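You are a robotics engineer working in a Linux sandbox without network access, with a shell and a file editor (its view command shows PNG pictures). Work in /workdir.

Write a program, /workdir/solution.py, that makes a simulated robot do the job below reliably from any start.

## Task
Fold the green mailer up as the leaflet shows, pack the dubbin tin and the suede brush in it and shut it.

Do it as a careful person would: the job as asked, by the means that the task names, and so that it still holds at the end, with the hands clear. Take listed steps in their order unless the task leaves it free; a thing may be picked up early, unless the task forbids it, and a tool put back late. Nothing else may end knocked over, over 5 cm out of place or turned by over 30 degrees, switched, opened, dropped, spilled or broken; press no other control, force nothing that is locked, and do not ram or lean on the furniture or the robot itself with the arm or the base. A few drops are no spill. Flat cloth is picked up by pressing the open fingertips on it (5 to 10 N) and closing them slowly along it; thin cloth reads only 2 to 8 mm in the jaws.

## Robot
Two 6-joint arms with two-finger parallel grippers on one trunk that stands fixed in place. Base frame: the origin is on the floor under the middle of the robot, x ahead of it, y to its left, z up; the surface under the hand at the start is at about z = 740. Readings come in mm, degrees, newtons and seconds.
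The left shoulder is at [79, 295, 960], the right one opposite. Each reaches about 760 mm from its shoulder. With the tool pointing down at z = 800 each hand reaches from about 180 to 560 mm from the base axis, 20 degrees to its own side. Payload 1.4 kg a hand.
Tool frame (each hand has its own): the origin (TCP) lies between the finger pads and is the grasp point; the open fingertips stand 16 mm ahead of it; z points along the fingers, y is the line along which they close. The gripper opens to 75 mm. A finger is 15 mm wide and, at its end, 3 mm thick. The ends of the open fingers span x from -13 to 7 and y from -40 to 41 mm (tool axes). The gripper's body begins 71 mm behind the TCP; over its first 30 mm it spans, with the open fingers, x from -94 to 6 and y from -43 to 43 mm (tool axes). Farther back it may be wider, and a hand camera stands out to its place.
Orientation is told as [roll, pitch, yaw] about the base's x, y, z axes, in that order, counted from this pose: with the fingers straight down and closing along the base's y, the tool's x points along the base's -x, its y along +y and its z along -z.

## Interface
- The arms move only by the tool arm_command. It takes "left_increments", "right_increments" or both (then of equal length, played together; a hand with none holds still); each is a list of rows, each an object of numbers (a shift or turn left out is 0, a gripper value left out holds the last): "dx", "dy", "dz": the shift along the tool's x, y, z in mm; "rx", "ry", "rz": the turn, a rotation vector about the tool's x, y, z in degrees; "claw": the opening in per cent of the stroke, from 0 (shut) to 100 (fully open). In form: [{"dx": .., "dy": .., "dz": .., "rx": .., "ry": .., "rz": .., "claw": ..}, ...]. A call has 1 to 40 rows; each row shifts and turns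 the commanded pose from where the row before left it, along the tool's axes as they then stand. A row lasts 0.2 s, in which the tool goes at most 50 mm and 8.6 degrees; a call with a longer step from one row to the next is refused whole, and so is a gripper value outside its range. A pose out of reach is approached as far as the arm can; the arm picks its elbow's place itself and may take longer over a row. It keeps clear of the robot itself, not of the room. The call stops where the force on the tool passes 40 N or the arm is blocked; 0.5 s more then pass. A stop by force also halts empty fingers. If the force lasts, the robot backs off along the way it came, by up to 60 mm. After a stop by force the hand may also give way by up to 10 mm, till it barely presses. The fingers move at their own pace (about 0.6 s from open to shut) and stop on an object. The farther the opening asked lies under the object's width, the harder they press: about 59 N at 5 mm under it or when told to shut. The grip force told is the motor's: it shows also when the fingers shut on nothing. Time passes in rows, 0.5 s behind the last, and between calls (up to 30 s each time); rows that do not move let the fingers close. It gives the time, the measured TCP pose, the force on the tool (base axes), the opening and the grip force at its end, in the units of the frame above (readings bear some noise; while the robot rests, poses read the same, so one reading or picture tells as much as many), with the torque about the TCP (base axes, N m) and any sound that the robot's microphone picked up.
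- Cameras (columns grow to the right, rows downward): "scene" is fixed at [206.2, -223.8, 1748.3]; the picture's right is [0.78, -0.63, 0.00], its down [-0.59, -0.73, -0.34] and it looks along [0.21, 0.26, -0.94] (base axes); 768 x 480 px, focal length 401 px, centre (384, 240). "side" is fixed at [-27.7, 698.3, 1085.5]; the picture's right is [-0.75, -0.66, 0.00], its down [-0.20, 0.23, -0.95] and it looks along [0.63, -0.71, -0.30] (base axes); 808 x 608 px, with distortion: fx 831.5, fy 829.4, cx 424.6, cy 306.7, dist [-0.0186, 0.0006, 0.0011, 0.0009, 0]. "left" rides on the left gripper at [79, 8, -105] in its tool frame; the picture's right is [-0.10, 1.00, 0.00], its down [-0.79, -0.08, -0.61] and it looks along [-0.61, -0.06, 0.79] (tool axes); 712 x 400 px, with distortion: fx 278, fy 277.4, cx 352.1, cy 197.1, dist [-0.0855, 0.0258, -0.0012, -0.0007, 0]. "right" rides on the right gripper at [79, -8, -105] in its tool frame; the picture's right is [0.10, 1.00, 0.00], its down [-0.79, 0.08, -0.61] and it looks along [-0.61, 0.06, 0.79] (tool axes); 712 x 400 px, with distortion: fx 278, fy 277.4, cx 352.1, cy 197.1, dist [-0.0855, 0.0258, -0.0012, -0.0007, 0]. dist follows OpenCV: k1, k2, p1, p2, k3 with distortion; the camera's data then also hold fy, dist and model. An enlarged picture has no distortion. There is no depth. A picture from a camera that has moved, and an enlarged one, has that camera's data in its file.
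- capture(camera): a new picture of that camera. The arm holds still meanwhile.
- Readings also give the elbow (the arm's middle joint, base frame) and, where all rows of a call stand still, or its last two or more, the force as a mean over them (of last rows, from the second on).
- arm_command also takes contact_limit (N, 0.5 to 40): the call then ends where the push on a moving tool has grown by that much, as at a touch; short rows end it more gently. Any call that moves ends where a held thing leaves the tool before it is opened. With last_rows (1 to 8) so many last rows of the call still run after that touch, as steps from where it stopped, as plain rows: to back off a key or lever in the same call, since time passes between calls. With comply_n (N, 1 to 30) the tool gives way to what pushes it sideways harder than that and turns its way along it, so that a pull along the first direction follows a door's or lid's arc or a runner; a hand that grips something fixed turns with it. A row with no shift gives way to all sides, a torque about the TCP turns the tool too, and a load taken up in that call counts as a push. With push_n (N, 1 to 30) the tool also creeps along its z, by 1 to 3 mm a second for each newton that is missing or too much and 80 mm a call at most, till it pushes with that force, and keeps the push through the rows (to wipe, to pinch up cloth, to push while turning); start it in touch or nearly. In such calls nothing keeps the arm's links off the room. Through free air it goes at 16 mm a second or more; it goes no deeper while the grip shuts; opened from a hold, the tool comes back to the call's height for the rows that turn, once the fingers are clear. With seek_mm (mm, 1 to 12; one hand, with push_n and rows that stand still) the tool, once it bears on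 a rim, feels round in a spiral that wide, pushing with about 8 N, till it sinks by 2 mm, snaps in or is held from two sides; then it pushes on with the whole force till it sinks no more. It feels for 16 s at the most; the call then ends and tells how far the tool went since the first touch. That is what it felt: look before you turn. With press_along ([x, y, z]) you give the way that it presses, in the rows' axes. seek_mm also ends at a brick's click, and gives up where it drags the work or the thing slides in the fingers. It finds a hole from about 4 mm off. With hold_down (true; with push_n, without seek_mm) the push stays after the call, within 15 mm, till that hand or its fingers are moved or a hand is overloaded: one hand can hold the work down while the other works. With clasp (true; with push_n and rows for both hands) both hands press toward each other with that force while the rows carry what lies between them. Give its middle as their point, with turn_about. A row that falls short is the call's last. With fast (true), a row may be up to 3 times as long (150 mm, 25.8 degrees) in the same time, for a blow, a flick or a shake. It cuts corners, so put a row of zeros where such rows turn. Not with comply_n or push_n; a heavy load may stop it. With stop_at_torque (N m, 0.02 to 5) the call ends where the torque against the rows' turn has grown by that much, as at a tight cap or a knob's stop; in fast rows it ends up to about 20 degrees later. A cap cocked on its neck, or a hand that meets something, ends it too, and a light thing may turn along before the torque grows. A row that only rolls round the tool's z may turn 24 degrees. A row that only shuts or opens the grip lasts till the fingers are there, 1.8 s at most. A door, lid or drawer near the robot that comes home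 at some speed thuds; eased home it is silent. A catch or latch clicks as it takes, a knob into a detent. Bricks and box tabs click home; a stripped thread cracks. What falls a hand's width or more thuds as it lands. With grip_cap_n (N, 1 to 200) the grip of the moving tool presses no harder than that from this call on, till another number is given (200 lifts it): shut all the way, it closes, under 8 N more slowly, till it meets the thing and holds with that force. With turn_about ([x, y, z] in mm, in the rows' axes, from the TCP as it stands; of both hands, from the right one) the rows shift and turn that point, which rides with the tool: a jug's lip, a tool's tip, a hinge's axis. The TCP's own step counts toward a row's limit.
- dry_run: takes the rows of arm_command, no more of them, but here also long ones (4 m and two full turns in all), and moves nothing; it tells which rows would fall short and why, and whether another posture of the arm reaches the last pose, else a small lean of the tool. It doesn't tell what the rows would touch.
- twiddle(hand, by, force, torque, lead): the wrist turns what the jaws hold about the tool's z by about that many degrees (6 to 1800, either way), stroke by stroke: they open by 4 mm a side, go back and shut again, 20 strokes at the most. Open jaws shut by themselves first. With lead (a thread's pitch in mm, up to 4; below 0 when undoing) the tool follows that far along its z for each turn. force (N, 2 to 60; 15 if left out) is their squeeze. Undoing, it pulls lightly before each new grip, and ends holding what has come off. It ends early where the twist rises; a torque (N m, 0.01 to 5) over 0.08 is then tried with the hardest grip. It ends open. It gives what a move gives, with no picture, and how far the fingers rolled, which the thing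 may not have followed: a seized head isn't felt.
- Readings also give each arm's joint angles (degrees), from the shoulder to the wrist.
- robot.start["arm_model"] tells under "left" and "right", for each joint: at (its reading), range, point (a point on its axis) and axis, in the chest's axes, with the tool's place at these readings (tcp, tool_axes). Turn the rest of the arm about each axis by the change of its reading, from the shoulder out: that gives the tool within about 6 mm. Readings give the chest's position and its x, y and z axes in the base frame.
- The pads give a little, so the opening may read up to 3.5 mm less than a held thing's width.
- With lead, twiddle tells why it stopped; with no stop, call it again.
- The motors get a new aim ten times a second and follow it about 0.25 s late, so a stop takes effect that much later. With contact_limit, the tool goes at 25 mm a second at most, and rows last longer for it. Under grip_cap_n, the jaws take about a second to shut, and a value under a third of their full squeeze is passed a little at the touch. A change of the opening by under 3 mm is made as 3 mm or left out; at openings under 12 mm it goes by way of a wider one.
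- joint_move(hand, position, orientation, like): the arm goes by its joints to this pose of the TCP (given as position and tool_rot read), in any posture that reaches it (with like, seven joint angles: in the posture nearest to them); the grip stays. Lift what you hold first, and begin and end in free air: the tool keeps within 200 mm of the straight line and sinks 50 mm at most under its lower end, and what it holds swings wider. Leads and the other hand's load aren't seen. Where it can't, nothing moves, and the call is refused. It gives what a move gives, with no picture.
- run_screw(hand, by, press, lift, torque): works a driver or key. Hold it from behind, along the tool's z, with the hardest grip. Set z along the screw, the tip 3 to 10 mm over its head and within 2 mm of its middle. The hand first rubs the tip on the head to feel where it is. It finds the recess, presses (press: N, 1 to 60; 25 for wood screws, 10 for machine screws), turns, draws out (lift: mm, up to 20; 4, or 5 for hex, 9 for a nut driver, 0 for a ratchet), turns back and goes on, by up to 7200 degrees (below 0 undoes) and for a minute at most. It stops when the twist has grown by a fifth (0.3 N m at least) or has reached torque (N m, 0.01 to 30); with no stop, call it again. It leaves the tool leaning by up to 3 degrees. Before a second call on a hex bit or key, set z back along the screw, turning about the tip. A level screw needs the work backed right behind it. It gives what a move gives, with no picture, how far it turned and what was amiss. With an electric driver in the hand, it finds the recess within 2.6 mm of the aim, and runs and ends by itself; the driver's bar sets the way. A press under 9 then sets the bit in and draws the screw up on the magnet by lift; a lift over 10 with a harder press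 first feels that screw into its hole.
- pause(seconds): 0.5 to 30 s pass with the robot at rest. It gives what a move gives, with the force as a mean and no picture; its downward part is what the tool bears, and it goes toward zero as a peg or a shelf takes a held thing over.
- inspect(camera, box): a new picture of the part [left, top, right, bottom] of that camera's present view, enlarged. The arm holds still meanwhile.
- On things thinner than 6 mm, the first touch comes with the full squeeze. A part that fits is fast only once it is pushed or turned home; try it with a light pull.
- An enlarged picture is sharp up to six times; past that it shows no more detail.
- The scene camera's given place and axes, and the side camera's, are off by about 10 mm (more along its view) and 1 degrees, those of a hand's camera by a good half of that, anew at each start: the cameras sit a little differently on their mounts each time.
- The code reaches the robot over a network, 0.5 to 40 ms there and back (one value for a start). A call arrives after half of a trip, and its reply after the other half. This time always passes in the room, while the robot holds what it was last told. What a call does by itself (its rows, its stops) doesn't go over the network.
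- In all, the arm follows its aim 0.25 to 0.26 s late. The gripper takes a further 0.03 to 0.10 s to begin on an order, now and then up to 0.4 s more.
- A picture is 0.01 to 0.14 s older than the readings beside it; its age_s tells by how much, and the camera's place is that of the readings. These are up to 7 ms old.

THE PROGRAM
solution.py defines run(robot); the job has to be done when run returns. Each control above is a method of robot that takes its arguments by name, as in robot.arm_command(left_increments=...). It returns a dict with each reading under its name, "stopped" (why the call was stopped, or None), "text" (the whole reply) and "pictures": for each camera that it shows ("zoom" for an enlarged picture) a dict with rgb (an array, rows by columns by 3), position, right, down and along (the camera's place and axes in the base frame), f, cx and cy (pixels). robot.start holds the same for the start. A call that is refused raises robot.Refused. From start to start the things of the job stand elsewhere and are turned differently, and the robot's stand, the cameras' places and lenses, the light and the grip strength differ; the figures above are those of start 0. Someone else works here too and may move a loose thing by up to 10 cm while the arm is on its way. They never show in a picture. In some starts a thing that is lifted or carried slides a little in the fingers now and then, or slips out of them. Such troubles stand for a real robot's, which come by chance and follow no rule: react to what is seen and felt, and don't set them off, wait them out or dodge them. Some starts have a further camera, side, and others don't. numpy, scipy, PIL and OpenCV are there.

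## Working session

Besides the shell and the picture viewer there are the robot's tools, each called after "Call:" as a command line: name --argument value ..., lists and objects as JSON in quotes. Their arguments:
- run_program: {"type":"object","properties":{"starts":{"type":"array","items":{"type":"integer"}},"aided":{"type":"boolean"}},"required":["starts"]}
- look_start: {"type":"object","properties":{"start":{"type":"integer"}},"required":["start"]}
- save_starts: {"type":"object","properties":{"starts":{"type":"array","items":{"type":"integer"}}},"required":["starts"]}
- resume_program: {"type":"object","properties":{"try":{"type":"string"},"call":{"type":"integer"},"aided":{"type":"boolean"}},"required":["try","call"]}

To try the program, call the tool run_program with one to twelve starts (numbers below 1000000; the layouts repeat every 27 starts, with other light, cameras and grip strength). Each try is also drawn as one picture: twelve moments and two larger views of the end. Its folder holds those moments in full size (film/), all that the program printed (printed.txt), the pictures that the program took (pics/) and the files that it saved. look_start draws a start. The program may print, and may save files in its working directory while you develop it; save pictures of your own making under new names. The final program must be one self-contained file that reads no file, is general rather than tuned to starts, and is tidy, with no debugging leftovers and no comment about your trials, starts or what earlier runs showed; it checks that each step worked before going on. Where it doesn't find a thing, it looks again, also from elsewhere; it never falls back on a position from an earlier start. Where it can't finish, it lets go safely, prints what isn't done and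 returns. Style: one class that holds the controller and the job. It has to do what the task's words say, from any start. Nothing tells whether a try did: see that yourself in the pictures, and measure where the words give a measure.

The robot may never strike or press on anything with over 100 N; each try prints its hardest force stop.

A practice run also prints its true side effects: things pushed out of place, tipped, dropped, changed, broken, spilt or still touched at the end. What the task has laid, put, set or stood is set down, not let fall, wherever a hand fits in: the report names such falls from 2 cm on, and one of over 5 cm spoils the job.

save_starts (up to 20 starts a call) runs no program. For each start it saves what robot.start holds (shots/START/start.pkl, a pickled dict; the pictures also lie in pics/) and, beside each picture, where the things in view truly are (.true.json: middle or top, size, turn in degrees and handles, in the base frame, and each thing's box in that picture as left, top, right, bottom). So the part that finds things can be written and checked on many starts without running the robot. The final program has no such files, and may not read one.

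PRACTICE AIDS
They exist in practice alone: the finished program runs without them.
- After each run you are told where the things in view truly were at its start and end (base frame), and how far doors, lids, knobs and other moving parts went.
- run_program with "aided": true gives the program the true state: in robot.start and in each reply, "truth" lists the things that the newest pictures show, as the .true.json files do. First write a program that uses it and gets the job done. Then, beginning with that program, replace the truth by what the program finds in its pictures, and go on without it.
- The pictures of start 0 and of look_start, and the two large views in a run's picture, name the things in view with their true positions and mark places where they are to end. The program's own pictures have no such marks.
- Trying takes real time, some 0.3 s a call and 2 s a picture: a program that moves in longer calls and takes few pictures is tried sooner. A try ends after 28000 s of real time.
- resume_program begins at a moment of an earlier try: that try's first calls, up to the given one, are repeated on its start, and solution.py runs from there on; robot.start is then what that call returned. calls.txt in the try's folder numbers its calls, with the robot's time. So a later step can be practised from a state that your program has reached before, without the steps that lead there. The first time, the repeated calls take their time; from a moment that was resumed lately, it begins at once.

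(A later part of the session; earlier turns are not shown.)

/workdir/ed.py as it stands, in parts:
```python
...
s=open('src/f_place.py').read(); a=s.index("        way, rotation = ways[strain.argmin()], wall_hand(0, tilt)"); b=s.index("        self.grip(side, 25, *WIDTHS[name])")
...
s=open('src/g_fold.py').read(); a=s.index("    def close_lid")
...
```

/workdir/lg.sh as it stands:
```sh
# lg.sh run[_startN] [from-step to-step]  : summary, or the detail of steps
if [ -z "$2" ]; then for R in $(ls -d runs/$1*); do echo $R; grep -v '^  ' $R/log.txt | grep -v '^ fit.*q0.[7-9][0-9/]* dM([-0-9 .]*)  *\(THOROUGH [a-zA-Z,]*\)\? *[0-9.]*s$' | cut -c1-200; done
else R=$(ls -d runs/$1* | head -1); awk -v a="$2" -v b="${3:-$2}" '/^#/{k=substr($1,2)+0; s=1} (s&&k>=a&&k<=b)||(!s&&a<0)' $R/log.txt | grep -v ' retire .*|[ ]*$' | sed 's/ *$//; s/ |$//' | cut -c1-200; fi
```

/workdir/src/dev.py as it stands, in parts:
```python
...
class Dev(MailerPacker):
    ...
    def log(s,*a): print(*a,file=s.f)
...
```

```bash
cd /workdir && cat > tk2.py <<'E'
import re,sys,glob,numpy as np
for f in sorted(glob.glob(f'runs/{sys.argv[1]}_start*/log.txt')):
    L=open(f).read().split('\n#')[1:]
    for blk in L:
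        head=blk.split('\n')[0]
        if not re.search('-> (pack|set the)',head): continue
        S=re.findall(r'find (\w+) (left|right) c([\d.]+) \[\s*([-\d.]+)\s+([-\d.]+)\s+([-\d.]+)\s*\] true \[([-\d.]+), ([-\d.]+), ([-\d.]+)\] ([-\d.]+)',blk)
        o=' | '.join('c%s %.0f %.0f'%(s[2],float(s[3])-float(s[6]),float(s[4])-float(s[7])) for s in S[:2])
        g=re.search(r'take.grip \(([^)]*)\).* o(\d+)',blk); d=re.findall(r'set_down \(([^)]*)\)',blk)
        inn=re.findall(r'in=((?: \w+\([^)]*\))+)',blk); M=re.findall(r'M=([-\d,t]+)',blk)
        print(f.split('/')[1][9:],head.split('-> ')[1][:13].ljust(13),o,'grip',g and g.groups(),'down',d[-1:] if 'pack' in head else '',inn[-1] if inn and 'pack' in head else '',(M[0],M[-1]) if 'pack' in head else '',*re.findall(r'!!.*: (.*)',blk))
E
python3 tk2.py 089 | tr -d "'" | cut -c1-200
```

```text
0 set the brush c1.65 1 -5 | c1.30 4 0 grip (6 4 10, 34) down   
0 pack the brus c1.57 -4 -10 | c0.77 -6 -6 grip None down []  (435,52,-90, 435,52,-90) the brush is not where it was
0 pack the brus c1.59 -5 -8 | c0.77 -5 -7 grip None down []  (435,52,-90, 435,52,-90) the brush is not where it was
0 pack the brus c1.59 -5 -8 | c0.80 -4 -7 grip (0 4 10, 34) down [33 12 15]  brush(31 4 15 3) (435,52,-90, 439,53,-92)
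0 pack the tin  c1.53 3 -6 | c1.40 15 -4 grip (-1 17 10, 51) down [26 8 14]  tin(-26 -9 13 ) brush(31 4 15 3) (439,53,-92, 439,53,-92)
11 set the brush c1.41 -4 -1 | c1.19 -3 -9 grip (-3 -2 11, 34) down   
11 pack the brus c1.43 5 6 | c1.16 14 8 grip (-2 7 8, 34) down [32 15 14]  brush(31 5 15 1) (436,46,-92, 438,46,-94)
11 pack the tin  c1.52 -3 12 | c1.23 -5 10 grip None down []  (436,48,-93, 436,48,-93) the tin is not where it was
11 pack the tin  c1.54 -3 13 | c1.17 -5 11 grip (-5 8 10, 52) down [27 5 14]  tin(-25 3 13 ) brush(31 5 15 1) (436,48,-93, 436,48,-93)
20 set the tin a c1.45 -8 -3 | c1.26 -2 -2 grip (2 2 10, 53) down   
20 set the brush  grip None down   
20 set the brush c1.64 1 7 | c1.63 5 4 grip (-1 3 8, 33) down    the right hand was stopped could not set the brush aside (the brush cannot be found); the steps after that are left undone.
22 set the tin a c1.50 0 -1 | c1.61 2 -1 grip None down    the tin is not where it was
22 set the tin a c1.52 2 -1 | c1.26 3 -3 grip (1 11 7, 52) down   
22 set the brush c1.28 -2 -5 | c0.85 -6 -13 grip None down    the brush is not where it was
22 set the brush c1.31 -3 -6 | c0.88 -6 -12 grip None down    the brush is not where it was
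22 set the brush c1.30 -5 -10 | c0.89 -7 -11 grip (0 5 8, 33) down   
22 pack the brus c1.46 -6 -2 | c1.43 -1 -3 grip (1 7 10, 33) down [33 14 19]  brush(23 -2 15 17) (434,-47,-89, 445,-57,-104)
22 pack the tin  c1.48 -5 5 | c1.24 -2 5 grip (-5 2 9, 52) down [28 4 13]  tin(-24 2 13 ) brush(33 -0 15 11) (451,-48,-90, 451,-48,-90)
24 set the tin a c1.28 -5 6 | c1.18 -5 9 grip (-2 -6 9, 53) down   
24 set the brush c1.39 -5 0 | c0.80 -14 -43 grip None down    the brush is not where it was
24 set the brush c1.35 -6 -2 | c0.87 -14 -42 grip None down    the brush is not where it was
24 set the brush c1.37 -5 3 | c0.88 -13 -40 grip (-3 3 13, 34) down   
24 pack the brus c1.41 8 4 | c1.10 14 0 grip (1 9 10, 34) down [27 14 12]  brush(19 3 15 7) (435,-50,-89, 437,-52,-97)
24 pack the tin  c1.27 5 7 | c0.89 5 9 grip None down []  (437,-52,-97, 437,-52,-97) the tin is not where it was
24 pack the tin  c1.28 5 7 | c0.91 7 8 grip (-3 5 9, 53) down [28 4 13]  tin(-26 1 13 ) brush(30 4 15 5) (437,-52,-97, 437,-52,-97)
25 set the brush c1.65 -3 10 | c1.48 -5 4 grip (-4 10 12, 34) down   
25 pack the brus c1.69 8 12 | c1.58 14 3 grip (-4 10 8, 34) down [27 18 23]  brush(31 -6 15 45) (439,-18,-90, 464,-28,-132)
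25 pack the tin  c1.49 -5 16 | c1.21 -11 15 grip (-2 -6 12, 52) down [23 16 41]  tin(-25 16 28 ) brush(30 7 15 49) (442,-23,-92, 442,-23,-92)
26 set the brush c1.69 2 3 | c1.44 0 4 grip (-4 6 11, 34) down   
26 set the brush c1.63 4 2 | c0.80 3 1 grip None down    the brush is not where it was
26 set the brush c1.65 5 1 | c0.83 4 1 grip (1 4 7, 33) down   
26 pack the brus c1.62 -3 0 | c1.44 -2 0 grip (3 7 7, 33) down [2 -2 8]  (444,47,-87, 444,47,-87)
26 pack the brus c1.64 -2 0 | c1.51 -1 0 grip (1 8 8, 34) down [-1 2 7]  (444,47,-87, 444,47,-87)
26 pack the brus c1.63 -3 0 | c1.54 -1 -1 grip (1 8 8, 34) down [2 -1 8]  (444,47,-87, 444,47,-87)
26 pack the brus c1.66 -3 0 | c1.52 0 0 grip (1 8 7, 34) down [-2 1 6]  (444,47,-87, 444,47,-87)
26 pack the brus c1.60 -5 0 | c1.15 -3 2 grip (3 4 10, 34) down [33 14 14]  brush(27 4 15 0) (444,47,-87, 448,46,-88)
26 pack the tin  c1.50 -3 0 | c1.30 -5 1 grip (-1 2 10, 52) down []  (448,46,-88, 448,46,-88) the left hand was stopped
26 pack the tin  c1.49 -3 0 | c1.12 -2 1 grip (1 3 10, 53) down [28 3 15]  tin(-24 1 13 ) brush(31 4 15 2) (448,46,-88, 448,46,-88)
5 set the tin a c1.54 0 1 | c1.39 -1 3 grip (-1 2 9, 53) down    the left hand fell short
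5 set the tin a c1.53 -1 4 | c1.42 0 2 grip (-2 2 9, 53) down    the left hand fell short
5 set the brush  grip None down   
5 set the brush c1.44 -0 -1 | c1.21 1 -1 grip (0 9 11, 34) down   
5 pack the brus c1.42 -4 0 | c0.97 5 0 grip (2 13 10, 34) down [32 17 15]  brush(29 3 15 3) (431,-11,-90, 436,-10,-94)
5 pack the tin  c1.55 -2 1 | c1.34 -2 -1 grip (2 4 10, 53) down [28 6 16]  tin(-25 4 13 ) brush(31 3 15 4) (436,-10,-94, 436,-10,-94)
7 set the tin a c1.50 -4 2 | c0.99 -7 0 grip None down    the tin is not where it was
7 set the tin a c1.53 -3 1 | c1.41 1 1 grip (1 6 10, 53) down   
7 set the brush c1.68 -5 4 | c1.56 -6 2 grip (5 3 9, 33) down   
7 set the brush c1.74 -5 4 | c1.65 -5 2 grip (7 9 11, 33) down   
7 pack the brus c1.80 3 0 | c1.72 7 -3 grip (8 22 12, 33) down [33 14 14]  brush(30 3 15 5) (437,-14,-89, 440,-16,-92)
7 pack the tin  c1.54 2 -1 | c1.46 6 -1 grip (2 12 9, 53) down [26 6 13]  tin(-23 -1 13 ) brush(32 3 15 6) (440,-16,-92, 440,-16,-92)
9 set the tin a c1.49 -7 -5 | c1.41 -3 -5 grip (8 4 13, 53) down   
9 set the brush c1.49 -4 3 | c1.50 1 1 grip (1 11 7, 34) down   
9 set the tin a c1.48 -7 -7 | c1.57 10 -8 grip (6 15 3, 53) down   
9 pack the brus c1.57 2 -8 | c1.35 9 -8 grip (11 19 7, 33) down [30 13 20]  brush(24 -1 15 18) (440,-19,-88, 451,-24,-106)
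9 pack the tin  c1.61 9 -7 | c1.48 23 -7 grip (-3 18 7, 52) down [27 2 11]  tin(-22 -15 13 ) brush(31 1 15 14) (446,-10,-90, 446,-10,-90)
```

```bash
cd /workdir && cat src/c_model.py; sed -n '1,/def find_thing/p' src/d_vision.py
```

```text
    # ------------------------------------------------------------ the mailer's shape

    def build_model(self):
        """Bounding planes of every panel, and sample points along the edges of both its faces."""
        planes, samples = [], []
        outlines = [outline.astype(np.float32) for *_, outline in PANELS.values()]
        for index, outline in enumerate(outlines):
            planes += [(index, 0, 0, 1, CARD, True), (index, 0, 0, -1, 0, True)]
            for a, b in zip(outline, np.roll(outline, -1, 0)):
                along = unit(b - a)
                out = np.array([along[1], -along[0]])
                beyond = tuple(map(float, (a + b) / 2 + out))
                crease = any(cv2.pointPolygonTest(other, beyond, False) > 0 for other in outlines)
                grown = out * CARD / 2 * crease
                planes.append((index, *out, 0, out @ (a + grown), crease))
                count = max(1, round(np.linalg.norm(b - a) / 8))
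                for share in (np.arange(count) + 0.5) / count:
                    samples += [(index, *(a + (b - a) * share + grown), z, *along, 0) for z in (0, CARD)]
        self.planes, self.samples = np.array(planes), np.array(samples)

    @staticmethod
    def panel_frames(state):
        """Turn and shift of every panel from the flat blank, given the creases' angles."""
        frames = {"base": (np.eye(3), np.zeros(3))}
        bends = turn([np.append(PANELS[name][2], 0) * state[slot] for name, slot in CREASES.items()])
        for name, bend in zip(CREASES, bends):
            rotation, shift = frames[PANELS[name][0]]
            pivot = np.append(PANELS[name][1], CARD / 2)
            frames[name] = (rotation @ bend, rotation @ (pivot - bend @ pivot) + shift)
        return frames

    def place_samples(self, state):
        """Points and directions of the edge samples, and the panels' planes, in the mailer's frame."""
        rotations, shifts = map(np.array, zip(*self.panel_frames(state).values()))
        own, of_plane = self.samples[:, 0].astype(int), self.planes[:, 0].astype(int)
        points = np.einsum("nij,nj->ni", rotations[own], self.samples[:, 1:4]) + shifts[own]
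        tangents = np.einsum("nij,nj->ni", rotations[own], self.samples[:, 4:])
        normals = np.einsum("nij,nj->ni", rotations[of_plane], self.planes[:, 1:4])
        return points, tangents, normals, self.planes[:, 4] + (normals * shifts[of_plane]).sum(1)

    def cast(self, eye, rays, normals, offsets):
        """For each ray: the panel that it meets first (or -1), and whether the spot is green."""
        slope = normals.astype(np.float32) @ rays.T.astype(np.float32) + np.float32(1e-9)
        depth = (offsets - normals @ eye).astype(np.float32)[:, None] / slope
        firsts = np.searchsorted(self.planes[:, 0], np.arange(len(PANELS)))
        entering = np.where(slope < 0, depth, np.float32(0))
        enter = np.maximum.reduceat(entering, firsts)
        leave = np.minimum.reduceat(np.where(slope > 0, depth, np.float32(np.inf)), firsts)
        enter[enter >= leave] = np.inf
        panel, nearest = enter.argmin(0), enter.min(0)
        green = (entering[self.planes[:, 5] > 0] == nearest).any(0)
        return np.where(np.isfinite(nearest), panel, -1), green

    def green_edges(self, view, state, panels=None):
        """Samples where the picture should pass from green to something else: index, pixel, way out."""
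        eye, axes = self.camera_at_mailer(view, state)
        points, tangents, normals, offsets = self.place_samples(state)
        pixels = self.project(view, eye, axes, points)
        along = self.project(view, eye, axes, points + tangents) - pixels
        across = along[:, ::-1] * (1, -1) / (np.linalg.norm(along, axis=1)[:, None] + 1e-9)
        usable = (self.pick(view["clear"], pixels) > 0.5) & ((points - eye) @ axes[:, 2] > 30)
        if panels is not None:
            usable &= np.isin(self.samples[:, 0], [list(PANELS).index(name) for name in panels])
        index = np.flatnonzero(usable)
        probes = np.vstack([pixels[index] + across[index] * step for step in (-0.8, 0.8)])
        panel, green = self.cast(eye, self.rays(view, axes, probes), normals, offsets)
        panel, green = panel.reshape(2, -1), green.reshape(2, -1)
        keep = (green[0] != green[1]) & (panel == self.samples[index, 0]).any(0)
        index, open_side = index[keep], (panel[:, keep] < 0).any(0)
        ways = across[index] * np.where(green[0, keep], 1, -1)[:, None]
        beyond = self.cast(eye, self.rays(view, axes, pixels[index] + 4 * ways), normals, offsets)[1]
        wide = ~(open_side & beyond)
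        return index[wide], pixels[index[wide]], ways[wide]

    # ------------------------------------------------------------ pictures

    def prepare(self, picture, side=0):
        """A picture without distortion, with its colour maps and the camera's place on its carrier."""
        f, cx, cy = picture["f"], picture["cx"], picture["cy"]
        rgb = np.ascontiguousarray(picture["rgb"])
        if picture.get("dist") is not None:
            lens = np.array([[f, 0, cx], [0, picture["fy"], cy], [0, 0, 1]])
            rgb = cv2.undistort(rgb, lens, np.array(picture["dist"]), None,
                                np.array([[f, 0, cx], [0, f, cy], [0, 0, 1]]))
        colour = cv2.GaussianBlur(rgb.astype(np.float32), (0, 0), 0.8)
        red, green, blue = colour.transpose(2, 0, 1)
        total, chroma = red + green + blue + 30, colour.max(2) - colour.min(2)
        grey = chroma < 0.2 * colour.max(2) + 3
        arm = cv2.morphologyEx(grey.astype(np.uint8), cv2.MORPH_OPEN, np.ones((7, 7), np.uint8))
        view = {"side": side, "f": f, "centre": np.array([cx, cy]), "colour": colour, "chroma": chroma,
                "green": np.clip(((green - np.maximum(red, blue)) / total - 0.045) / 0.05, -1, 1),
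                "clear": 1 - cv2.dilate(arm, np.ones((5, 5), np.uint8)).astype(np.float32),
                "yellow": (green - blue) / total, "hue": (red - green) / (abs(red - blue) + 10)}
        eye = np.array(picture["position"], float)
        axes = Rotation.from_matrix(np.stack([picture[key] for key in ("right", "down", "along")], 1)).as_matrix()
        if not side:
            return {**view, "carrier": (eye, np.eye(3)), "eye": np.zeros(3), "axes": axes}
        position, rotation = self.reading(side)
        view.update(carrier=(position + rotation @ TIP, rotation), axes=rotation.T @ axes,
                    eye=rotation.T @ (eye - position) - TIP + self.mount[side])
        for sign in (1, -1):
            inner = self.opening(side) / 2 - 2
            finger = [(x, sign * (inner + y), z) for z, xs, thick in FINGER for x in xs for y in (0, thick + 4)]
            hull = cv2.convexHull(self.project(view, view["eye"], view["axes"], np.array(finger)).astype(np.int32))
            cv2.fillConvexPoly(view["clear"], hull, 0)
        return view

    def capture(self, side=0):
        camera = HANDS.get(side, "scene")
        if side:
            self.wait(0.5)
        return self.prepare(self.robot.capture(camera=camera)["pictures"][camera], side)

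    def enlarge(self, points, margin):
        """An enlarged scene picture round these points of the room."""
        eye, axes = self.camera(self.scene, self.state)
        pixels = self.project(self.scene, eye, axes, points)
        margin *= self.scene["f"] / (eye[2] - BENCH)
        size = np.array(self.scene["green"].shape[::-1])
        low, high = np.clip(pixels.min(0) - margin, 0, size - 40), np.clip(pixels.max(0) + margin, 40, size)
        reply = self.robot.inspect(camera="scene", box=[int(value) for value in (*low, *high)])
        return self.prepare(reply["pictures"]["zoom"])

    def camera(self, view, state):
        """Where the camera of this view is in the room."""
        side, (position, rotation), error = view["side"], view["carrier"], state[CAMERAS[view["side"]]]
        if side:
            position, rotation = self.turn_joints(side, position, rotation, state[JOINTS[side]])
        true = rotation @ turn(error[:3])
        return position + rotation @ error[3:] + true @ view["eye"], true @ view["axes"]

    def camera_at_mailer(self, view, state):
        eye, axes = self.camera(view, state)
        back = spin(-state[2])
        return back @ (eye - (*state[:2], BENCH)), back @ axes

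    @staticmethod
    def project(view, eye, axes, points):
        local = (points - eye) @ axes
        return view["centre"] + view["f"] * local[..., :2] / np.maximum(local[..., 2:], 1)

    @staticmethod
    def rays(view, axes, pixels):
        flat = (pixels - view["centre"]) / view["f"]
        return flat @ axes[:, :2].T + axes[:, 2]

    @staticmethod
    def pick(image, pixels):
        """The image's values at these pixels, 0 outside it."""
        if not pixels.size:
            return np.zeros(pixels.shape[:-1])
        grid = np.clip(pixels, -9, 9999).astype(np.float32).reshape(len(pixels), -1, 2)
        return cv2.remap(image, grid, None, cv2.INTER_LINEAR).reshape(pixels.shape[:-1])

    def top_view(self, view, image, low, high, cell, height=0):
        """The image laid onto a level plane, as a grid indexed by x and y from the corner low."""
        xs, ys = np.meshgrid(*(np.arange(a, b, cell) for a, b in zip(low, high)), indexing="ij")
        points = np.stack([xs, ys, np.full(xs.shape, BENCH + height)], -1)
        return self.pick(image, self.project(view, *self.camera(view, self.state), points))

    def shadow(self, view, solids, centre, cell, height=0):
        """The convex solids as the camera sees them on a level plane, in a square grid round centre."""
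        eye = self.camera(view, self.state)[0]
        outlines = [(eye + (solid - eye) * (BENCH + height - eye[2]) / (solid[:, 2:] - eye[2]))[:, :2] - centre
                    for solid in solids]
        half = int((max(abs(outline).max() for outline in outlines) + 14) / cell)
        mask = np.zeros((2 * half + 1, 2 * half + 1), np.uint8)
        for outline in outlines:
            corners = np.round((outline[:, ::-1] / cell + half) * 16).astype(np.int32)
            cv2.fillConvexPoly(mask, cv2.convexHull(corners), 1, shift=4)
        return mask

    @staticmethod
    def best_match(grid, mask, rim):
        """Contrast and cell of the place where the grid is highest on the mask and lowest round it."""
        ring = cv2.dilate(mask, cv2.getStructuringElement(cv2.MORPH_ELLIPSE, (2 * rim + 1,) * 2)) - mask
        kernel = (mask / mask.sum() - ring / ring.sum()).astype(np.float32)
        contrast = cv2.filter2D(grid, -1, kernel, borderType=cv2.BORDER_CONSTANT)
        return contrast.max(), np.array(np.unravel_index(contrast.argmax(), contrast.shape))

    def calibrate_mount(self, side, view):
        """Shift the hand's camera on its mount so that the open fingertips lie where it sees them."""
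        rays = []
        for tip in FINGERTIPS:
            column, row = self.project(view, view["eye"], view["axes"], tip).astype(int) - (30, 32)
            window = view["chroma"][row:row + 70, column:column + 60]
            dull = (window < 0.55 * np.percentile(window[:8], 20)).astype(np.uint8)
            labels = cv2.connectedComponents(cv2.morphologyEx(dull, cv2.MORPH_OPEN, np.ones((2, 2), np.uint8)))[1]
            rows, columns = np.nonzero(labels == np.bincount(labels[-1], labels[-1] > 0).argmax())
            peak = np.array([column + columns[rows <= rows.min() + 2].mean(), row + rows.min()])
            rays.append(self.rays(view, view["axes"], peak))
        depths = np.linalg.lstsq(np.stack([rays[0], -rays[1]], 1), FINGERTIPS[0] - FINGERTIPS[1], rcond=None)[0]
        shift = FINGERTIPS.mean(0) - view["eye"] - depths @ rays / 2
        if np.linalg.norm(shift) > 18:
            return False
        self.mount[side] = self.mount[side] + shift
        view["eye"] = view["eye"] + shift
        return True

    # ------------------------------------------------------------ finding the mailer

    def edge_profiles(self, view, pixels, ways, steps):
        """From -1 to 1: how clearly green ends at these steps along each pixel's way out."""
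        spots = pixels[:, None] + ways[:, None] * steps[:, None]
        inside, outside = (self.pick(view["green"], spots + ways[:, None] * step) for step in (-1.5, 1.5))
        return (inside - outside) / 2 * self.pick(view["clear"], spots)

    def agreement(self, view, state, slack=1.5, panels=None):
        """How many of the expected edges the picture shows, and how many are expected."""
        _, pixels, ways = self.green_edges(view, state, panels)
        strengths = self.edge_profiles(view, pixels, ways, np.arange(-slack, slack + 0.1))
        return np.clip(strengths.max(1, initial=0) / 0.6, 0, 1).sum(), len(pixels)

    def merit(self, view, state, slack):
        """How well the picture bears a state out, by the edges and by the green within the silhouette."""
        shown, expected = self.agreement(view, state, slack)
        pixels = self.project(view, *self.camera_at_mailer(view, state), self.place_samples(state)[0])
        silhouette = np.zeros(view["green"].shape, np.uint8)
        for index in range(len(PANELS)):
            outline = np.round(pixels[self.samples[:, 0] == index]).astype(np.int32)
            cv2.fillConvexPoly(silhouette, cv2.convexHull(outline), 1)
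        return shown - 0.45 * expected + np.vdot(view["green"] * view["clear"], silhouette) / 70

    def align(self, view, state, reaches, panels=None):
        """Draw the model's edges onto the picture's: the new state, and what is then known of it."""
        creases = [] if panels else list(CREASES.values())
        slots = np.r_[POSE, JOINTS.get(view["side"], []), CAMERAS[view["side"]], creases].astype(int)
        prior = information = np.linalg.inv(self.spread)
        for reach in reaches:
            index, pixels, ways = self.green_edges(view, state, panels)
            if len(index) < 12:
                break
            steps = np.arange(-reach, reach + 0.1, 0.5)
            profiles = self.edge_profiles(view, pixels, ways, steps)
            best = (profiles * (1 - 0.4 * abs(steps) / reach)).argmax(1)
            peaks = np.maximum(profiles, 0) ** 2 * (abs(steps - steps[best, None]) <= 2)
            gaps, found = peaks @ steps / (peaks.sum(1) + 1e-9), peaks.max(1) > 0.16
            points = self.place_samples(state)[0][index]
            slopes = np.zeros((len(index), len(state)))
            for slot in slots:
                nudged = state + 0.01 * np.eye(len(state))[slot]
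                moved = self.place_samples(nudged)[0][index] if slot in CREASES.values() else points
                shifted = self.project(view, *self.camera_at_mailer(view, nudged), moved)
                slopes[:, slot] = ((shifted - pixels) * ways).sum(1) / 0.01
            change = np.zeros(len(state))
            for width in (reach / 2, reach / 4, reach / 6, reach / 8):
                weights = found / (1 + ((gaps - slopes @ change) / max(1, width)) ** 2) / max(1.5, reach / 3) ** 2
                information = prior + slopes.T @ (slopes * weights[:, None])
                change = np.linalg.solve(information, slopes.T @ (weights * gaps) - prior @ (state - self.state))
            state = state + change
        return state, information

    def search_mailer(self, view, reach, swing):
        """The state with the mailer put where its silhouette best matches the green in the view."""
        low, high = self.state[:2] - reach - 260, self.state[:2] + reach + 260
        grid = self.top_view(view, view["green"] * view["clear"], low, high, CELL)
        points = self.place_samples(self.state)[0]
        matches = []
        for yaw in self.state[2] + np.arange(-swing, swing + 1, 4):
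            placed = points @ spin(yaw).T + (*self.state[:2], BENCH)
            solids = [placed[self.samples[:, 0] == index] for index in range(len(PANELS))]
            contrast, cell = self.best_match(grid, self.shadow(view, solids, self.state[:2], CELL), 3)
            matches.append((contrast, *(low + cell * CELL), yaw))
        return np.r_[max(matches)[1:], self.state[3:]]

    def scan_creases(self, view, state, names, slack):
        """The state with these creases at the angles that the picture bears out best."""
        slots, trials = [CREASES[name] for name in names], []
        spans = [(*SPANS[name.split()[-1]], len(names) * (3 if name in LONG_ARMED else 5)) for name in names]
        for angles in (state[slots], *product(*(np.arange(*span) for span in spans))):
            trial = state.copy()
            trial[slots] = angles
            trials.append((self.merit(view, trial, slack) - abs(trial - self.state)[slots].sum() / 25, trial))
        return max(trials, key=lambda trial: trial[0])[1]

    def misfits(self, view):
        """The creases of the panels whose edges the picture does not show where they are expected."""
        index, pixels, ways = self.green_edges(view, self.state)
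        missing = self.edge_profiles(view, pixels, ways, np.arange(-2.5, 2.6)).max(1, initial=0) < 0.3
        names = set()
        for number, (name, (parent, *_)) in enumerate(PANELS.items()):
            own = missing[self.samples[index, 0] == number]
            if own.sum() >= max(6, len(own) / 2):
                names |= {name, parent, name.replace("inner", "outer")}
        return names & set(CREASES)

    def fit_mailer(self, view, unsure=(), search=None, thorough=False, enough=GOOD_FIT):
        """Update the state from a picture, trying the unsure creases over their spans.

        Gives the share of the expected edges that were found, or None where too few are in view.
        """
        loose = set()
        for name, (parent, *_) in PANELS.items():
            if name in unsure or parent in loose:
                loose.add(name)
        firm = [name for name in PANELS if name not in loose]
        deviations = self.random.multivariate_normal(np.zeros(len(self.state)), self.spread, 6)
        deviations[:, list(CREASES.values())] = 0
        starts = [self.search_mailer(view, *search)] if search else []
        best = None
        for start in (*starts, self.state, *(self.state + deviations)):
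            state = self.align(view, start, (24, 16, 10, 6, 3), firm)[0]
            shown, expected = self.agreement(view, state, 2.5, firm)
            if best is None or shown - 0.45 * expected > best[0]:
                best = shown - 0.45 * expected, state
            if shown > 0.85 * expected > 25:
                break
        state = best[1]
        singles = [(name,) for name in CREASES if name in unsure and not name.endswith("top")]
        pairs = [pair for pair in CHAINS if thorough and set(pair) <= set(unsure)]
        for slack, groups in ((4.5, pairs), (3.5, singles), (2.5, singles)):
            for names in groups:
                state = self.scan_creases(view, state, names, slack)
        state, information = self.align(view, state, (8, 5, 3, 3))
        shown, expected = self.agreement(view, state)
        if expected < 25:
            return None
        if shown > enough * expected:
            self.state, self.spread = state, np.linalg.inv(information)
        return shown / expected

    def doubt(self, slots, amount):
        """Widen the uncertainty of these entries of the state."""
        slots = np.arange(len(self.state))[slots]
        self.spread[slots, slots] += np.square(amount)

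    def doubt_hand(self, side, tip, rotation, angle, distance):
        """Widen the uncertainty of an arm's joints, by what turns and shifts its fingertips this much in this pose."""
        axes, pivots = self.joints(side, tip, rotation)
        effects = np.hstack([axes / angle, np.radians(np.cross(axes, tip - pivots)) / distance])
        self.spread[JOINTS[side], JOINTS[side]] += np.linalg.inv(effects @ effects.T)

    # ------------------------------------------------------------ finding the things and the free bench

    def colour_of(self, view, name):
        """From -1 to 1: how much each pixel looks like the tin, the brush or the bench."""
        yellow, hue = view["yellow"], view["hue"]
        wood = (yellow > 0.06) & (hue > 0.05) & (hue < 0.6)
        if wood.mean() > 0.15 or view["side"] not in self.wood:
            self.wood[view["side"]] = np.median(yellow[wood]), np.median(hue[wood])
        wood_yellow, wood_hue = self.wood[view["side"]]
        dull = np.clip((0.55 * wood_yellow - yellow) / 0.02, -1, 1)
        if name == "tin":
            return np.where(dull > 0, dull * np.clip(0.4 - yellow / 0.06, 0.1, 1), dull).astype(np.float32)
        redder = np.clip((hue - wood_hue - 0.06) / 0.04, -1, 1)
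        if name == "brush":
            return np.where(dull > 0, -0.3, np.minimum(redder, (wood_hue + 0.3 - hue) / 0.04).clip(-1)).astype(np.float32)
        return np.minimum(np.minimum(-dull, -redder), (hue - wood_hue + 0.1) / 0.03).clip(-1).astype(np.float32)

    def find_thing(self, view, name, centre, reach, floor=0):
```

```bash
cd /workdir && for s in 25 9 22 24 7 5 11 26; do echo == $s; awk '/^#/{p=/pack the brush/} p' runs/089_start$s/log.txt | grep -B1 -A0 'in= brush' | grep -v '^#\|^--\|fit\|clear_h' | head -7 | cut -c1-150; done; sh lg.sh 089_start26 20 20 | grep -v 'clear_h\|retire' | cut -c1-140
```

```text
== 25
  [1047] r fly (16 0 81) e(1 -1 -5) F(1 -3 0) o34 | tk=-3 in= brush(27 -10 85 53)  
  [1048] r fly (16 0 81) e(1 -1 -5) F(1 -3 1) o34 |   
  [1049] r fly (17 0 76) e(0 0 0) F(1 -2 0) o34 | in= brush(27 -11 80 53)  
  [1052] r  (17 -1 26) e(0 1 -2) F(1 0 4) o34 | lid=-1 in= brush(29 -12 34 52)  
  [1056] r  (29 15 22) e(4 -1 -3) F(1 -4 4) o34 | lid=-5 M=461,-26,-131 in= brush(31 -8 30 42)  
  [1057] r set_down (28 15 23) e(0 0 0) F(-1 -2 2) o34 |  stopped in row 3 (right hand): the force 
  [1058] r set_down (27 18 23) e(0 0 0) F(-1 -1 1) o34 | in= brush(28 -6 29 41) stopped in row 4 (right hand): the force 
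== 9
  [971] r fly (19 -2 76) e(-2 2 0) F(1 -3 0) o33 | in= brush(25 -8 79 52)  
  [973] r  (20 -6 23) e(-4 5 1) F(0 1 1) o34 | lid=0 M=439,-19,-89 in= brush(28 -11 30 53)  
  [977] r  (31 12 21) e(2 2 -2) F(1 -3 3) o34 | lid=-5 lbe=90 M=449,-24,-106 in= brush(23 -2 27 19)  
  [978] r set_down (30 13 20) e(0 0 0) F(0 0 -1) o34 | lid=-4 M=451,-24,-106 in= brush(24 -3 25 18) stopped in row 3 (right hand): the force 
  [979] r jaws (31 13 19) e(0 0 0) F(-1 1 -1) o45 | lid=-5 in= brush(24 -1 15 18)  
== 22
  [1202] r fly (14 -3 77) e(3 2 -1) F(1 -3 0) o33 | in= brush(21 -8 78 53)  
  [1203] r fly (14 -3 77) e(3 2 -1) F(1 -3 0) o33 |   
  [1204] r fly (17 0 77) e(0 0 -1) F(0 -2 0) o33 | in= brush(23 -6 77 53)  
  [1207] r  (20 -5 25) e(-3 4 -1) F(0 -1 1) o33 | M=433,-48,-89 in= brush(27 -10 27 53)  
  [1210] r  (33 13 20) e(0 1 -1) F(2 -2 1) o33 | lid=-3 M=444,-56,-104 in= brush(23 -1 22 17)  
  [1211] r set_down (33 14 19) e(0 0 0) F(-1 -1 2) o33 | in= brush(24 -0 20 17) stopped in row 3 (right hand): the force 
  [1212] r jaws (33 14 19) e(0 0 0) F(0 -2 -1) o46 | lid=-4 M=445,-57,-104 in= brush(23 -2 15 17)  
== 24
  [1162] r fly (16 -2 77) e(1 2 -1) F(2 -3 0) o34 | in= brush(21 -9 79 52)  
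  [1164] r  (17 -6 25) e(0 5 -1) F(1 -1 0) o34 | M=433,-50,-90 in= brush(24 -11 30 52)  
  [1168] r  (28 14 22) e(5 0 -3) F(0 -4 4) o34 | lid=-5 M=437,-52,-97 in= brush(19 1 27 8)  
  [1170] r set_down (27 14 12) e(0 0 0) F(1 -1 2) o34 | in= brush(19 3 15 7) stopped in row 7 (right hand): the force 
== 7
  [985] r fly (20 -1 76) e(-3 0 0) F(2 -2 0) o33 | in= brush(30 -7 77 53)  
  [988] r  (21 -4 23) e(-4 3 1) F(-1 0 0) o33 | lid=0 M=437,-14,-88,t1 in= brush(31 -8 24 52)  
  [991] r  (32 13 19) e(1 1 0) F(1 -2 0) o33 | lid=-2 lbe=90 M=438,-16,-93 in= brush(29 4 20 6)  
  [993] r set_down (33 14 14) e(0 0 0) F(0 -1 3) o33 | M=439,-16,-93 in= brush(30 4 15 6) stopped in row 4 (right hand): the force 
  [994] r jaws (33 14 14) e(0 0 0) F(0 1 -1) o45 | M=440,-16,-92 in= brush(30 3 15 5)  
== 5
  [1002] r fly (18 2 75) e(-1 -3 1) F(1 -2 0) o34 | lid=0 M=431,-11,-90,t1 in= brush(25 -5 75 50)  
  [1005] r  (19 2 23) e(-2 -3 1) F(-1 -1 1) o34 | M=431,-11,-90,t2 in= brush(25 -5 23 50)  
  [1009] r  (32 17 20) e(1 -3 -1) F(1 -1 0) o34 | lid=-2 M=435,-10,-94 in= brush(29 4 20 3)  
  [1010] r set_down (32 17 15) e(0 0 0) F(0 -1 1) o34 | M=436,-10,-94 in= brush(29 3 15 3) stopped in row 4 (right hand): the force 
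== 11
  [976] r fly (17 3 77) e(0 -4 -1) F(2 -2 0) o34 | in= brush(23 -1 79 50)  
  [979] r  (19 0 23) e(-2 0 1) F(0 0 1) o34 | M=436,46,-92,t1 in= brush(25 -3 25 50)  
  [982] r  (30 14 18) e(3 0 1) F(2 -3 1) o34 | M=438,46,-94 in= brush(29 4 19 2)  
  [984] r set_down (32 15 14) e(0 0 0) F(2 -2 1) o34 | lbe=90 in= brush(31 5 15 1) stopped in row 5 (right hand): the force 
== 26
  [1181] r fly (16 0 76) e(1 -1 0) F(0 -2 1) o34 | in= brush(20 -3 77 50)  
  [1184] r  (21 -2 24) e(-4 1 0) F(-1 0 1) o34 | in= brush(23 -5 25 50)  
  [1187] r  (32 14 18) e(1 0 1) F(2 -2 0) o34 | M=448,46,-88 in= brush(26 4 20 0)  
  [1188] r set_down (33 14 14) e(0 0 0) F(-2 -1 3) o34 | in= brush(27 4 15 0) stopped in row 5 (right hand): the force 
#20 t1022.7 [F=89 B=89 lfe=90 lbe=89 lo=90 lt=81 li=98 rfe=90 rbe=90 ro=90 rt=80 ri=99 M=444,47,-87] -> pack the brush
  [1028] r park.take.fly (1 -27 79) e(-1 2 -4) F(-1 0 1) o75
  [1029] r park.take.fly (1 -27 78) e(-1 2 -3) F(1 0 1) o75
  [1031] r park.take.fly (0 -25 73) e(0 0 2) F(0 1 0) o75
  find brush right c1.62 [ 309. -255.  151.] true [312.0, -255.0, 752.0] 152.0 0
  [1033] r park.take.touc (6 3 40) e(-2 -2 0) F(0 0 1) o75
  [1036] r park.take.touc (6 3 1) e(0 0 0) F(-1 -1 6) o75 |  stopped in row 15 (right hand): the forc
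  [1038] r park.take.fly (1 3 7) e(2 -2 1) F(0 1 -1) o75
  find brush right c1.44 [ 310. -255.  151.] true [312.0, -255.0, 752.0] 152.0 0
  [1040] r park.take.fly (0 10 8) e(3 -3 -1) F(0 -2 1) o75
  [1041] r park.take.fly (0 10 8) e(3 -3 -1) F(0 -1 0) o75
  [1042] r park.take.fly (2 7 7) e(1 0 1) F(1 -2 2) o75
  [1046] r park.take.grip (3 7 7) e(0 0 0) F(2 0 3) o33
  [1048] r park.take (1 8 38) e(2 -1 2) F(1 -1 -2) o33
  [1049] r park (-2 2 38) e(2 2 1) F(0 0 0) o33
  [1050] r park (2 -1 23) e(-2 5 1) F(0 -1 0) o33
  [1052] r park.set_down (2 -2 8) e(0 0 0) F(-1 1 -1) o34 |  stopped in row 8 (right hand): the force
  [1053] r park.jaws (2 -1 7) e(0 0 0) F(0 0 -1) o75
  [1054] r park (-2 4 78) e(4 -5 0) F(-1 0 -1) o75
 fit57 scene q0.96/177 dM(-3 1 -0.7)  OFF F:92/89 rfe:82/90  0.1s
  find brush scene c1.57 [ 311. -242.  151.] true [313.0, -246.0, 752.0] 151.0 0
```

```bash
cd /workdir && F='retire\|hold_base\|clear_hands\|back_box'; sh lg.sh 089_start26 25 25 | grep -v "$F" | tail -7| cut -c1-170; sh lg.sh 089_start5 0 0 | grep -v "$F"| tail -9 | cut -c1-150;  sh lg.sh 089_start26 32 32 | grep -v "$F"| sed 's/ in=.*//' | cut -c1-130; sh lg.sh 089_start11 30 31 | grep -v "$F"| sed 's/ in=.*//' | cut -c1-130
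```

```text
  [1210] l take.grip (-1 2 10) e(0 -2 0) F(0 2 -1) o52
  [1211] l take (-1 2 41) e(0 -2 2) F(0 0 -3) o52
  [1212] l  (364 -13 41) e(0 0 2) F(0 0 -2) o52
  [1215] l  (164 -26 79) e(0 0 0) F(-1 0 -2) o31 |  stopped in row 12 (left hand): the held
!! pack the tin: the left hand was stopped
 fit63 scene q0.95/181 dM(-3 0 -0.7)  OFF F:92/89 rfe:82/90  0.1s
  find tin scene c1.63 [413. 229.   0.] true [414.0, 227.0, 750.0] 102.0 0
  [36] l take.fly (0 1 8) e(0 -1 1) F(1 1 -2) o75
  find tin left c1.39 [325. 245.   0.] true [326.0, 242.0, 750.0] -58.0 0
  [38] l take.fly (-2 3 9) e(1 -1 0) F(1 0 -1) o75
  [42] l take.grip (-1 2 9) e(1 0 0) F(1 1 -1) o53
  [43] l take (-3 3 40) e(3 -1 0) F(1 0 -3) o53
  [44] l  (36 -28 39) e(0 0 0) F(2 1 -2) o53 |    SHORT row 5 (row 5: the arm would meet the robot's body; short by 3.0 mm and 4.0 degrees)
!! set the tin aside: the left hand fell short
 fit6 scene q0.94/306 dM(-2 -1 0.6)    0.1s
  find tin scene c1.61 [312. 260.   0.] true [313.0, 262.0, 750.0] -28.0 0
#32 t1485.2 [F=90 B=90 lid=-2 tk=54 lfe=90 lbe=90 lo=90 lt=81 li=98 lw=102 rfe=90 rbe=90 ro=90 rt=80 ri=99 rw=102 M=436,0,1] tin(-
  fit80 left q0.81/69 dM(-2 -1 -0.6) [-0.1  0.1 -0.1  0.8  2.  -1.5]   0.4s
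  [1498] r fly (0 35 227) e(0 -1 -5) F(-4 -2 -3) o42 H1
  [1499] r fly (0 34 227) e(0 0 -5) F(-3 -4 -2) o42 H1
  [1500] r fly (0 33 222) e(0 1 0) F(0 -1 0) o42 H1
  fit81 right q0.75/73 dM(-2 0 -0.9) [-0.4  0.6 -0.1  1.1 -0.6  0.4]   0.3s
  [1503] r fly (-3 49 186) e(3 4 3) F(-3 -3 -1) o42 H1
  [1504] r fly (-3 49 186) e(3 4 3) F(-3 -3 -1) o42 H1
  [1506] r fly (1 53 188) e(-1 0 1) F(-3 -3 0) o42 H2
  [1506] r steer (-3 45 173) e(2 0 7) F(3 3 1) o42 H2 |
  [1507] r steer (4 48 180) e(-3 -4 4) F(-2 -2 -1) o42 H1
  [1508] r steer (-1 43 177) e(-1 -1 6) F(3 3 1) o42 H1
  [1509] r lead.steer (-1 16 168) e(1 -2 5) F(3 3 1) o42 H1 | lid=9 tk=55
  [1510] r lead.steer (0 -6 157) e(0 -3 4) F(2 3 2) o42 H2 | B=91 lid=19 tk=58
  [1511] r lead.steer (0 -32 138) e(1 0 5) F(2 1 1) o42 H1 | B=92 lid=32 tk=62
  [1512] r lead.steer (1 -39 122) e(0 -1 4) F(0 0 4) o42 H1 | lid=38 tk=76 M=437,0,1
  [1514] r lead.steer (0 -41 110) e(0 -1 1) F(-1 -2 4) o42 H2 | lid=43 tk=87
  [1514] r lead.steer (1 -40 108) e(-1 -2 0) F(-1 -3 4) o42 H1 | tk=91 M=438,0,1
  [1515] r lead.steer (1 -38 96) e(-2 -3 0) F(0 -4 5) o42 H1 | lid=48 tk=106 M=439,1,2
  [1516] r  (3 -37 96) e(-3 -3 0) F(-1 -2 5) o32 H3 | lid=45 tk=108
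  [1517] r lead.steer (3 -36 87) e(-7 -4 -2) F(0 -3 4) o33 H4 | B=91 lid=48 tk=112 M=440,2,2
  [1518] r lead.steer (3 -35 86) e(-8 -3 -3) F(0 -4 5) o33 H3 | tk=114
  [1519] r lead.steer (2 -39 70) e(-8 -1 0) F(2 -4 4) o30 H3 | lid=59 tk=118 M=441,3,2
  [1520] r lead.steer (2 -38 70) e(-9 0 1) F(1 -5 3) o31 H3 | lid=60
  [1521] r lead.steer (2 -40 60) e(-10 -1 -1) F(0 -4 5) o30 H4 | lid=66
  [1522] r lead.steer (1 -42 50) e(-10 -2 0) F(1 -4 4) o30 H4 | lid=73
  [1524] r  (-4 -62 117) e(-4 -5 3) F(0 0 -1) o38 H1 | lid=36 tk=68 M=440,1,2
  [1525] l  (4 158 72) e(-4 -2 4) F(0 0 -1) o0 H1
 fit82 scene q0.91/121 dM(-3 -0 -0.0)  OFF lid:72/36 tk:101/68  0.1s
  [1538] r fly (0 -90 139) e(0 0 -4) F(1 0 1) o0
  fit83 right q0.84/124 dM(-3 0 0.4) [-0.2  0.4  0.2  0.8 -0.9  0.3]  THOROUGH tk,lid 2.3s
#30 t1419.5 [F=90 B=90 tk=55 lfe=90 lbe=90 lo=90 lt=81 li=98 lw=102 rfe=89 rbe=89 ro=89 rt=86 ri=93 rw=102 M=436,-6,-2] tin(-33 -7
  fit87 left q0.81/62 dM(4 6 1.2) [ 1.4  1.7 -2.2  3.3  1.3 -0.5] OFF tk:46/55 lsum:165/179 rsum:154/179  0.3s
  [1432] r fly (0 39 226) e(0 -2 -2) F(-4 -3 -2) o42 H1 |
  fit88 right q0.96/52 dM(5 7 1.5) [ 2.1 -0.7  1.4 -4.4 -1.5 -0. ] OFF  lsum:166/179 rsum:154/179  0.1s
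  [1434] r fly (-2 51 192) e(2 1 -2) F(0 0 1) o42 H2
  [1435] r steer (-2 41 174) e(4 3 4) F(2 3 1) o42 H2
  [1436] r steer (4 46 183) e(-1 -1 -1) F(-2 -2 -2) o42 H1
  [1436] r steer (-2 41 178) e(1 2 2) F(4 2 0) o42 H2
  [1438] r lead.steer (-1 18 170) e(3 1 2) F(3 3 1) o42 H2 | lid=7
  [1439] r lead.steer (-1 -5 160) e(3 0 2) F(2 3 1) o42 H2 | B=91 lid=16 tk=56 rbe=90
  [1440] r lead.steer (0 -29 143) e(3 0 2) F(1 2 0) o42 H2 | B=92 lid=26 tk=63
  [1442] r lead.steer (-2 -43 119) e(5 4 4) F(0 0 2) o42 H1 | lid=33 tk=80
  [1442] r lead.steer (2 -37 126) e(3 1 0) F(-3 -1 2) o42 H2 | lid=11 tk=68 M=438,-8,-2
  [1443] r lead.steer (3 -39 111) e(1 -1 -4) F(0 -2 3) o42 H1 | B=91 lid=12 tk=86
  [1444] r lead.steer (3 -39 109) e(-1 -2 -4) F(0 -1 4) o42 H2 | lid=13 tk=88
  [1445] r lead.steer (2 -39 97) e(-2 -1 -6) F(0 -2 4) o42 H2 | lid=15 tk=101
  [1446] r  (2 -38 98) e(-3 -2 -6) F(-1 -2 5) o32 H1 | lid=20 tk=104
  [1447] r lead.steer (2 -37 86) e(-4 -1 -7) F(0 -1 4) o32 H1 | lid=25 tk=116
  [1448] r lead.steer (3 -38 76) e(-7 -1 -11) F(-1 -8 10) o32 H5 | B=90 lid=31 tk=118 M=439,-5,-1
  [1449] r lead.steer (3 -36 71) e(-5 2 -8) F(-4 -12 10) o32 H9 | lid=40 M=439,-4,-1,t5
  [1450] r lead.steer (-3 -34 53) e(2 1 -2) F(0 0 2) o32 H2 | lid=17 tk=66 M=440,-7,0
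  [1450] r lead.steer (1 -40 54) e(0 0 1) F(-1 0 -2) o32 H2 | tk=65
  [1451] r lead.steer (2 -44 52) e(-1 1 -2) F(0 0 1) o32 H1
  [1454] r  (4 -67 118) e(-3 0 2) F(0 1 -2) o38 H0
  [1455] l  (3 159 70) e(-3 -1 6) F(1 -1 -2) o0 H1
 fit89 scene q0.79/134 dM(4 7 1.0)  OFF B:94/90 lid:69/17 tk:102/65 lsum:166/179 rsum:154/179  0.4s
  [1468] r fly (-2 -90 137) e(2 0 -2) F(0 0 2) o0
  fit90 right q0.92/146 dM(3 9 1.2) [ 2.1 -0.5  0.8 -4.2 -1.6 -0.1] OFF B:94/90 lid:14/17 rw:110/102 lsum:166/179 rsum:154/179 THO
#31 t1475.5 [F=90 B=90 lid=17 tk=65 lfe=90 lbe=90 lo=90 lt=81 li=98 lw=102 rfe=89 rbe=90 ro=89 rt=86 ri=93 rw=102 M=440,-7,0] tin(
  fit91 left q0.87/64 dM(5 8 1.4) [ 1.5  1.9 -2.5  3.7  1.3 -0.2] OFF B:94/90 lid:14/17 rw:110/102 lsum:166/179 rsum:154/179  0.1s
  [1486] r fly (-2 -32 197) e(2 1 1) F(-3 -2 0) o42 H3 | M=440,-9,0
  fit92 right q0.90/64 dM(6 10 1.1) [ 1.7 -0.6  1.1 -4.4 -0.8 -0.3] OFF B:94/90 lid:13/17 lsum:166/179 rsum:154/179  0.3s
  [1489] r fly (-3 0 179) e(3 1 -1) F(0 0 0) o42 H2
  [1490] r steer (-1 0 165) e(4 1 -1) F(-1 -1 0) o42 H2
  [1491] r lead.steer (0 -13 147) e(4 5 3) F(2 1 2) o42 H1 | lid=21 tk=74
  [1492] r lead.steer (3 -8 152) e(0 3 1) F(-1 -1 1) o42 H2 | lid=19 tk=68
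  [1493] r lead.steer (-1 -31 132) e(2 4 4) F(1 0 1) o42 H1 | lid=31 tk=75
  [1494] r lead.steer (-1 -40 121) e(3 5 4) F(1 0 1) o42 H2 | B=91 lid=36 tk=80
  [1495] r lead.steer (0 -37 113) e(2 1 -2) F(-1 -1 3) o42 H2 | tk=95
  [1495] r lead.steer (0 -39 109) e(2 0 -2) F(-1 -1 3) o42 H1 | lid=38 tk=96
  [1496] r lead.steer (0 -38 96) e(2 0 -3) F(-2 -1 4) o42 H2 | lid=44 tk=106
  [1497] r  (2 -37 98) e(1 -1 -4) F(-2 -1 4) o32 H2 | lid=42 tk=108 M=441,-8,0
  [1498] r lead.steer (2 -37 86) e(-1 -1 -5) F(-2 -3 5) o32 H2 | lid=48 tk=114
  [1499] r lead.steer (1 -38 73) e(-2 0 -5) F(0 -4 5) o32 H2 | lid=55 tk=118
  [1500] r lead.steer (2 -41 58) e(-2 0 -4) F(1 -3 4) o32 H2 | lid=65 M=441,-7,0
  [1501] r lead.steer (1 -43 50) e(-2 0 -3) F(0 -2 4) o32 H3 | lid=72 tk=115
  [1503] r  (2 -67 115) e(-2 0 1) F(0 1 -1) o39 H2 | lid=36 tk=68 M=441,-9,0
  [1504] l  (3 156 71) e(-4 0 5) F(1 0 -2) o0 H1
 fit93 scene q0.56/133 dM(5 8 1.3)  OFF lid:72/36 tk:101/68 lsum:166/179 rsum:154/179  0.5s
  [1517] r fly (-2 -91 137) e(2 1 -2) F(0 0 1) o0
  fit94 right q0.88/107 dM(4 9 1.5) [ 1.7 -0.6  0.9 -4.2 -1.  -0.3] OFF  lsum:166/179 rsum:154/179 THOROUGH lid,tk 2.7s
```

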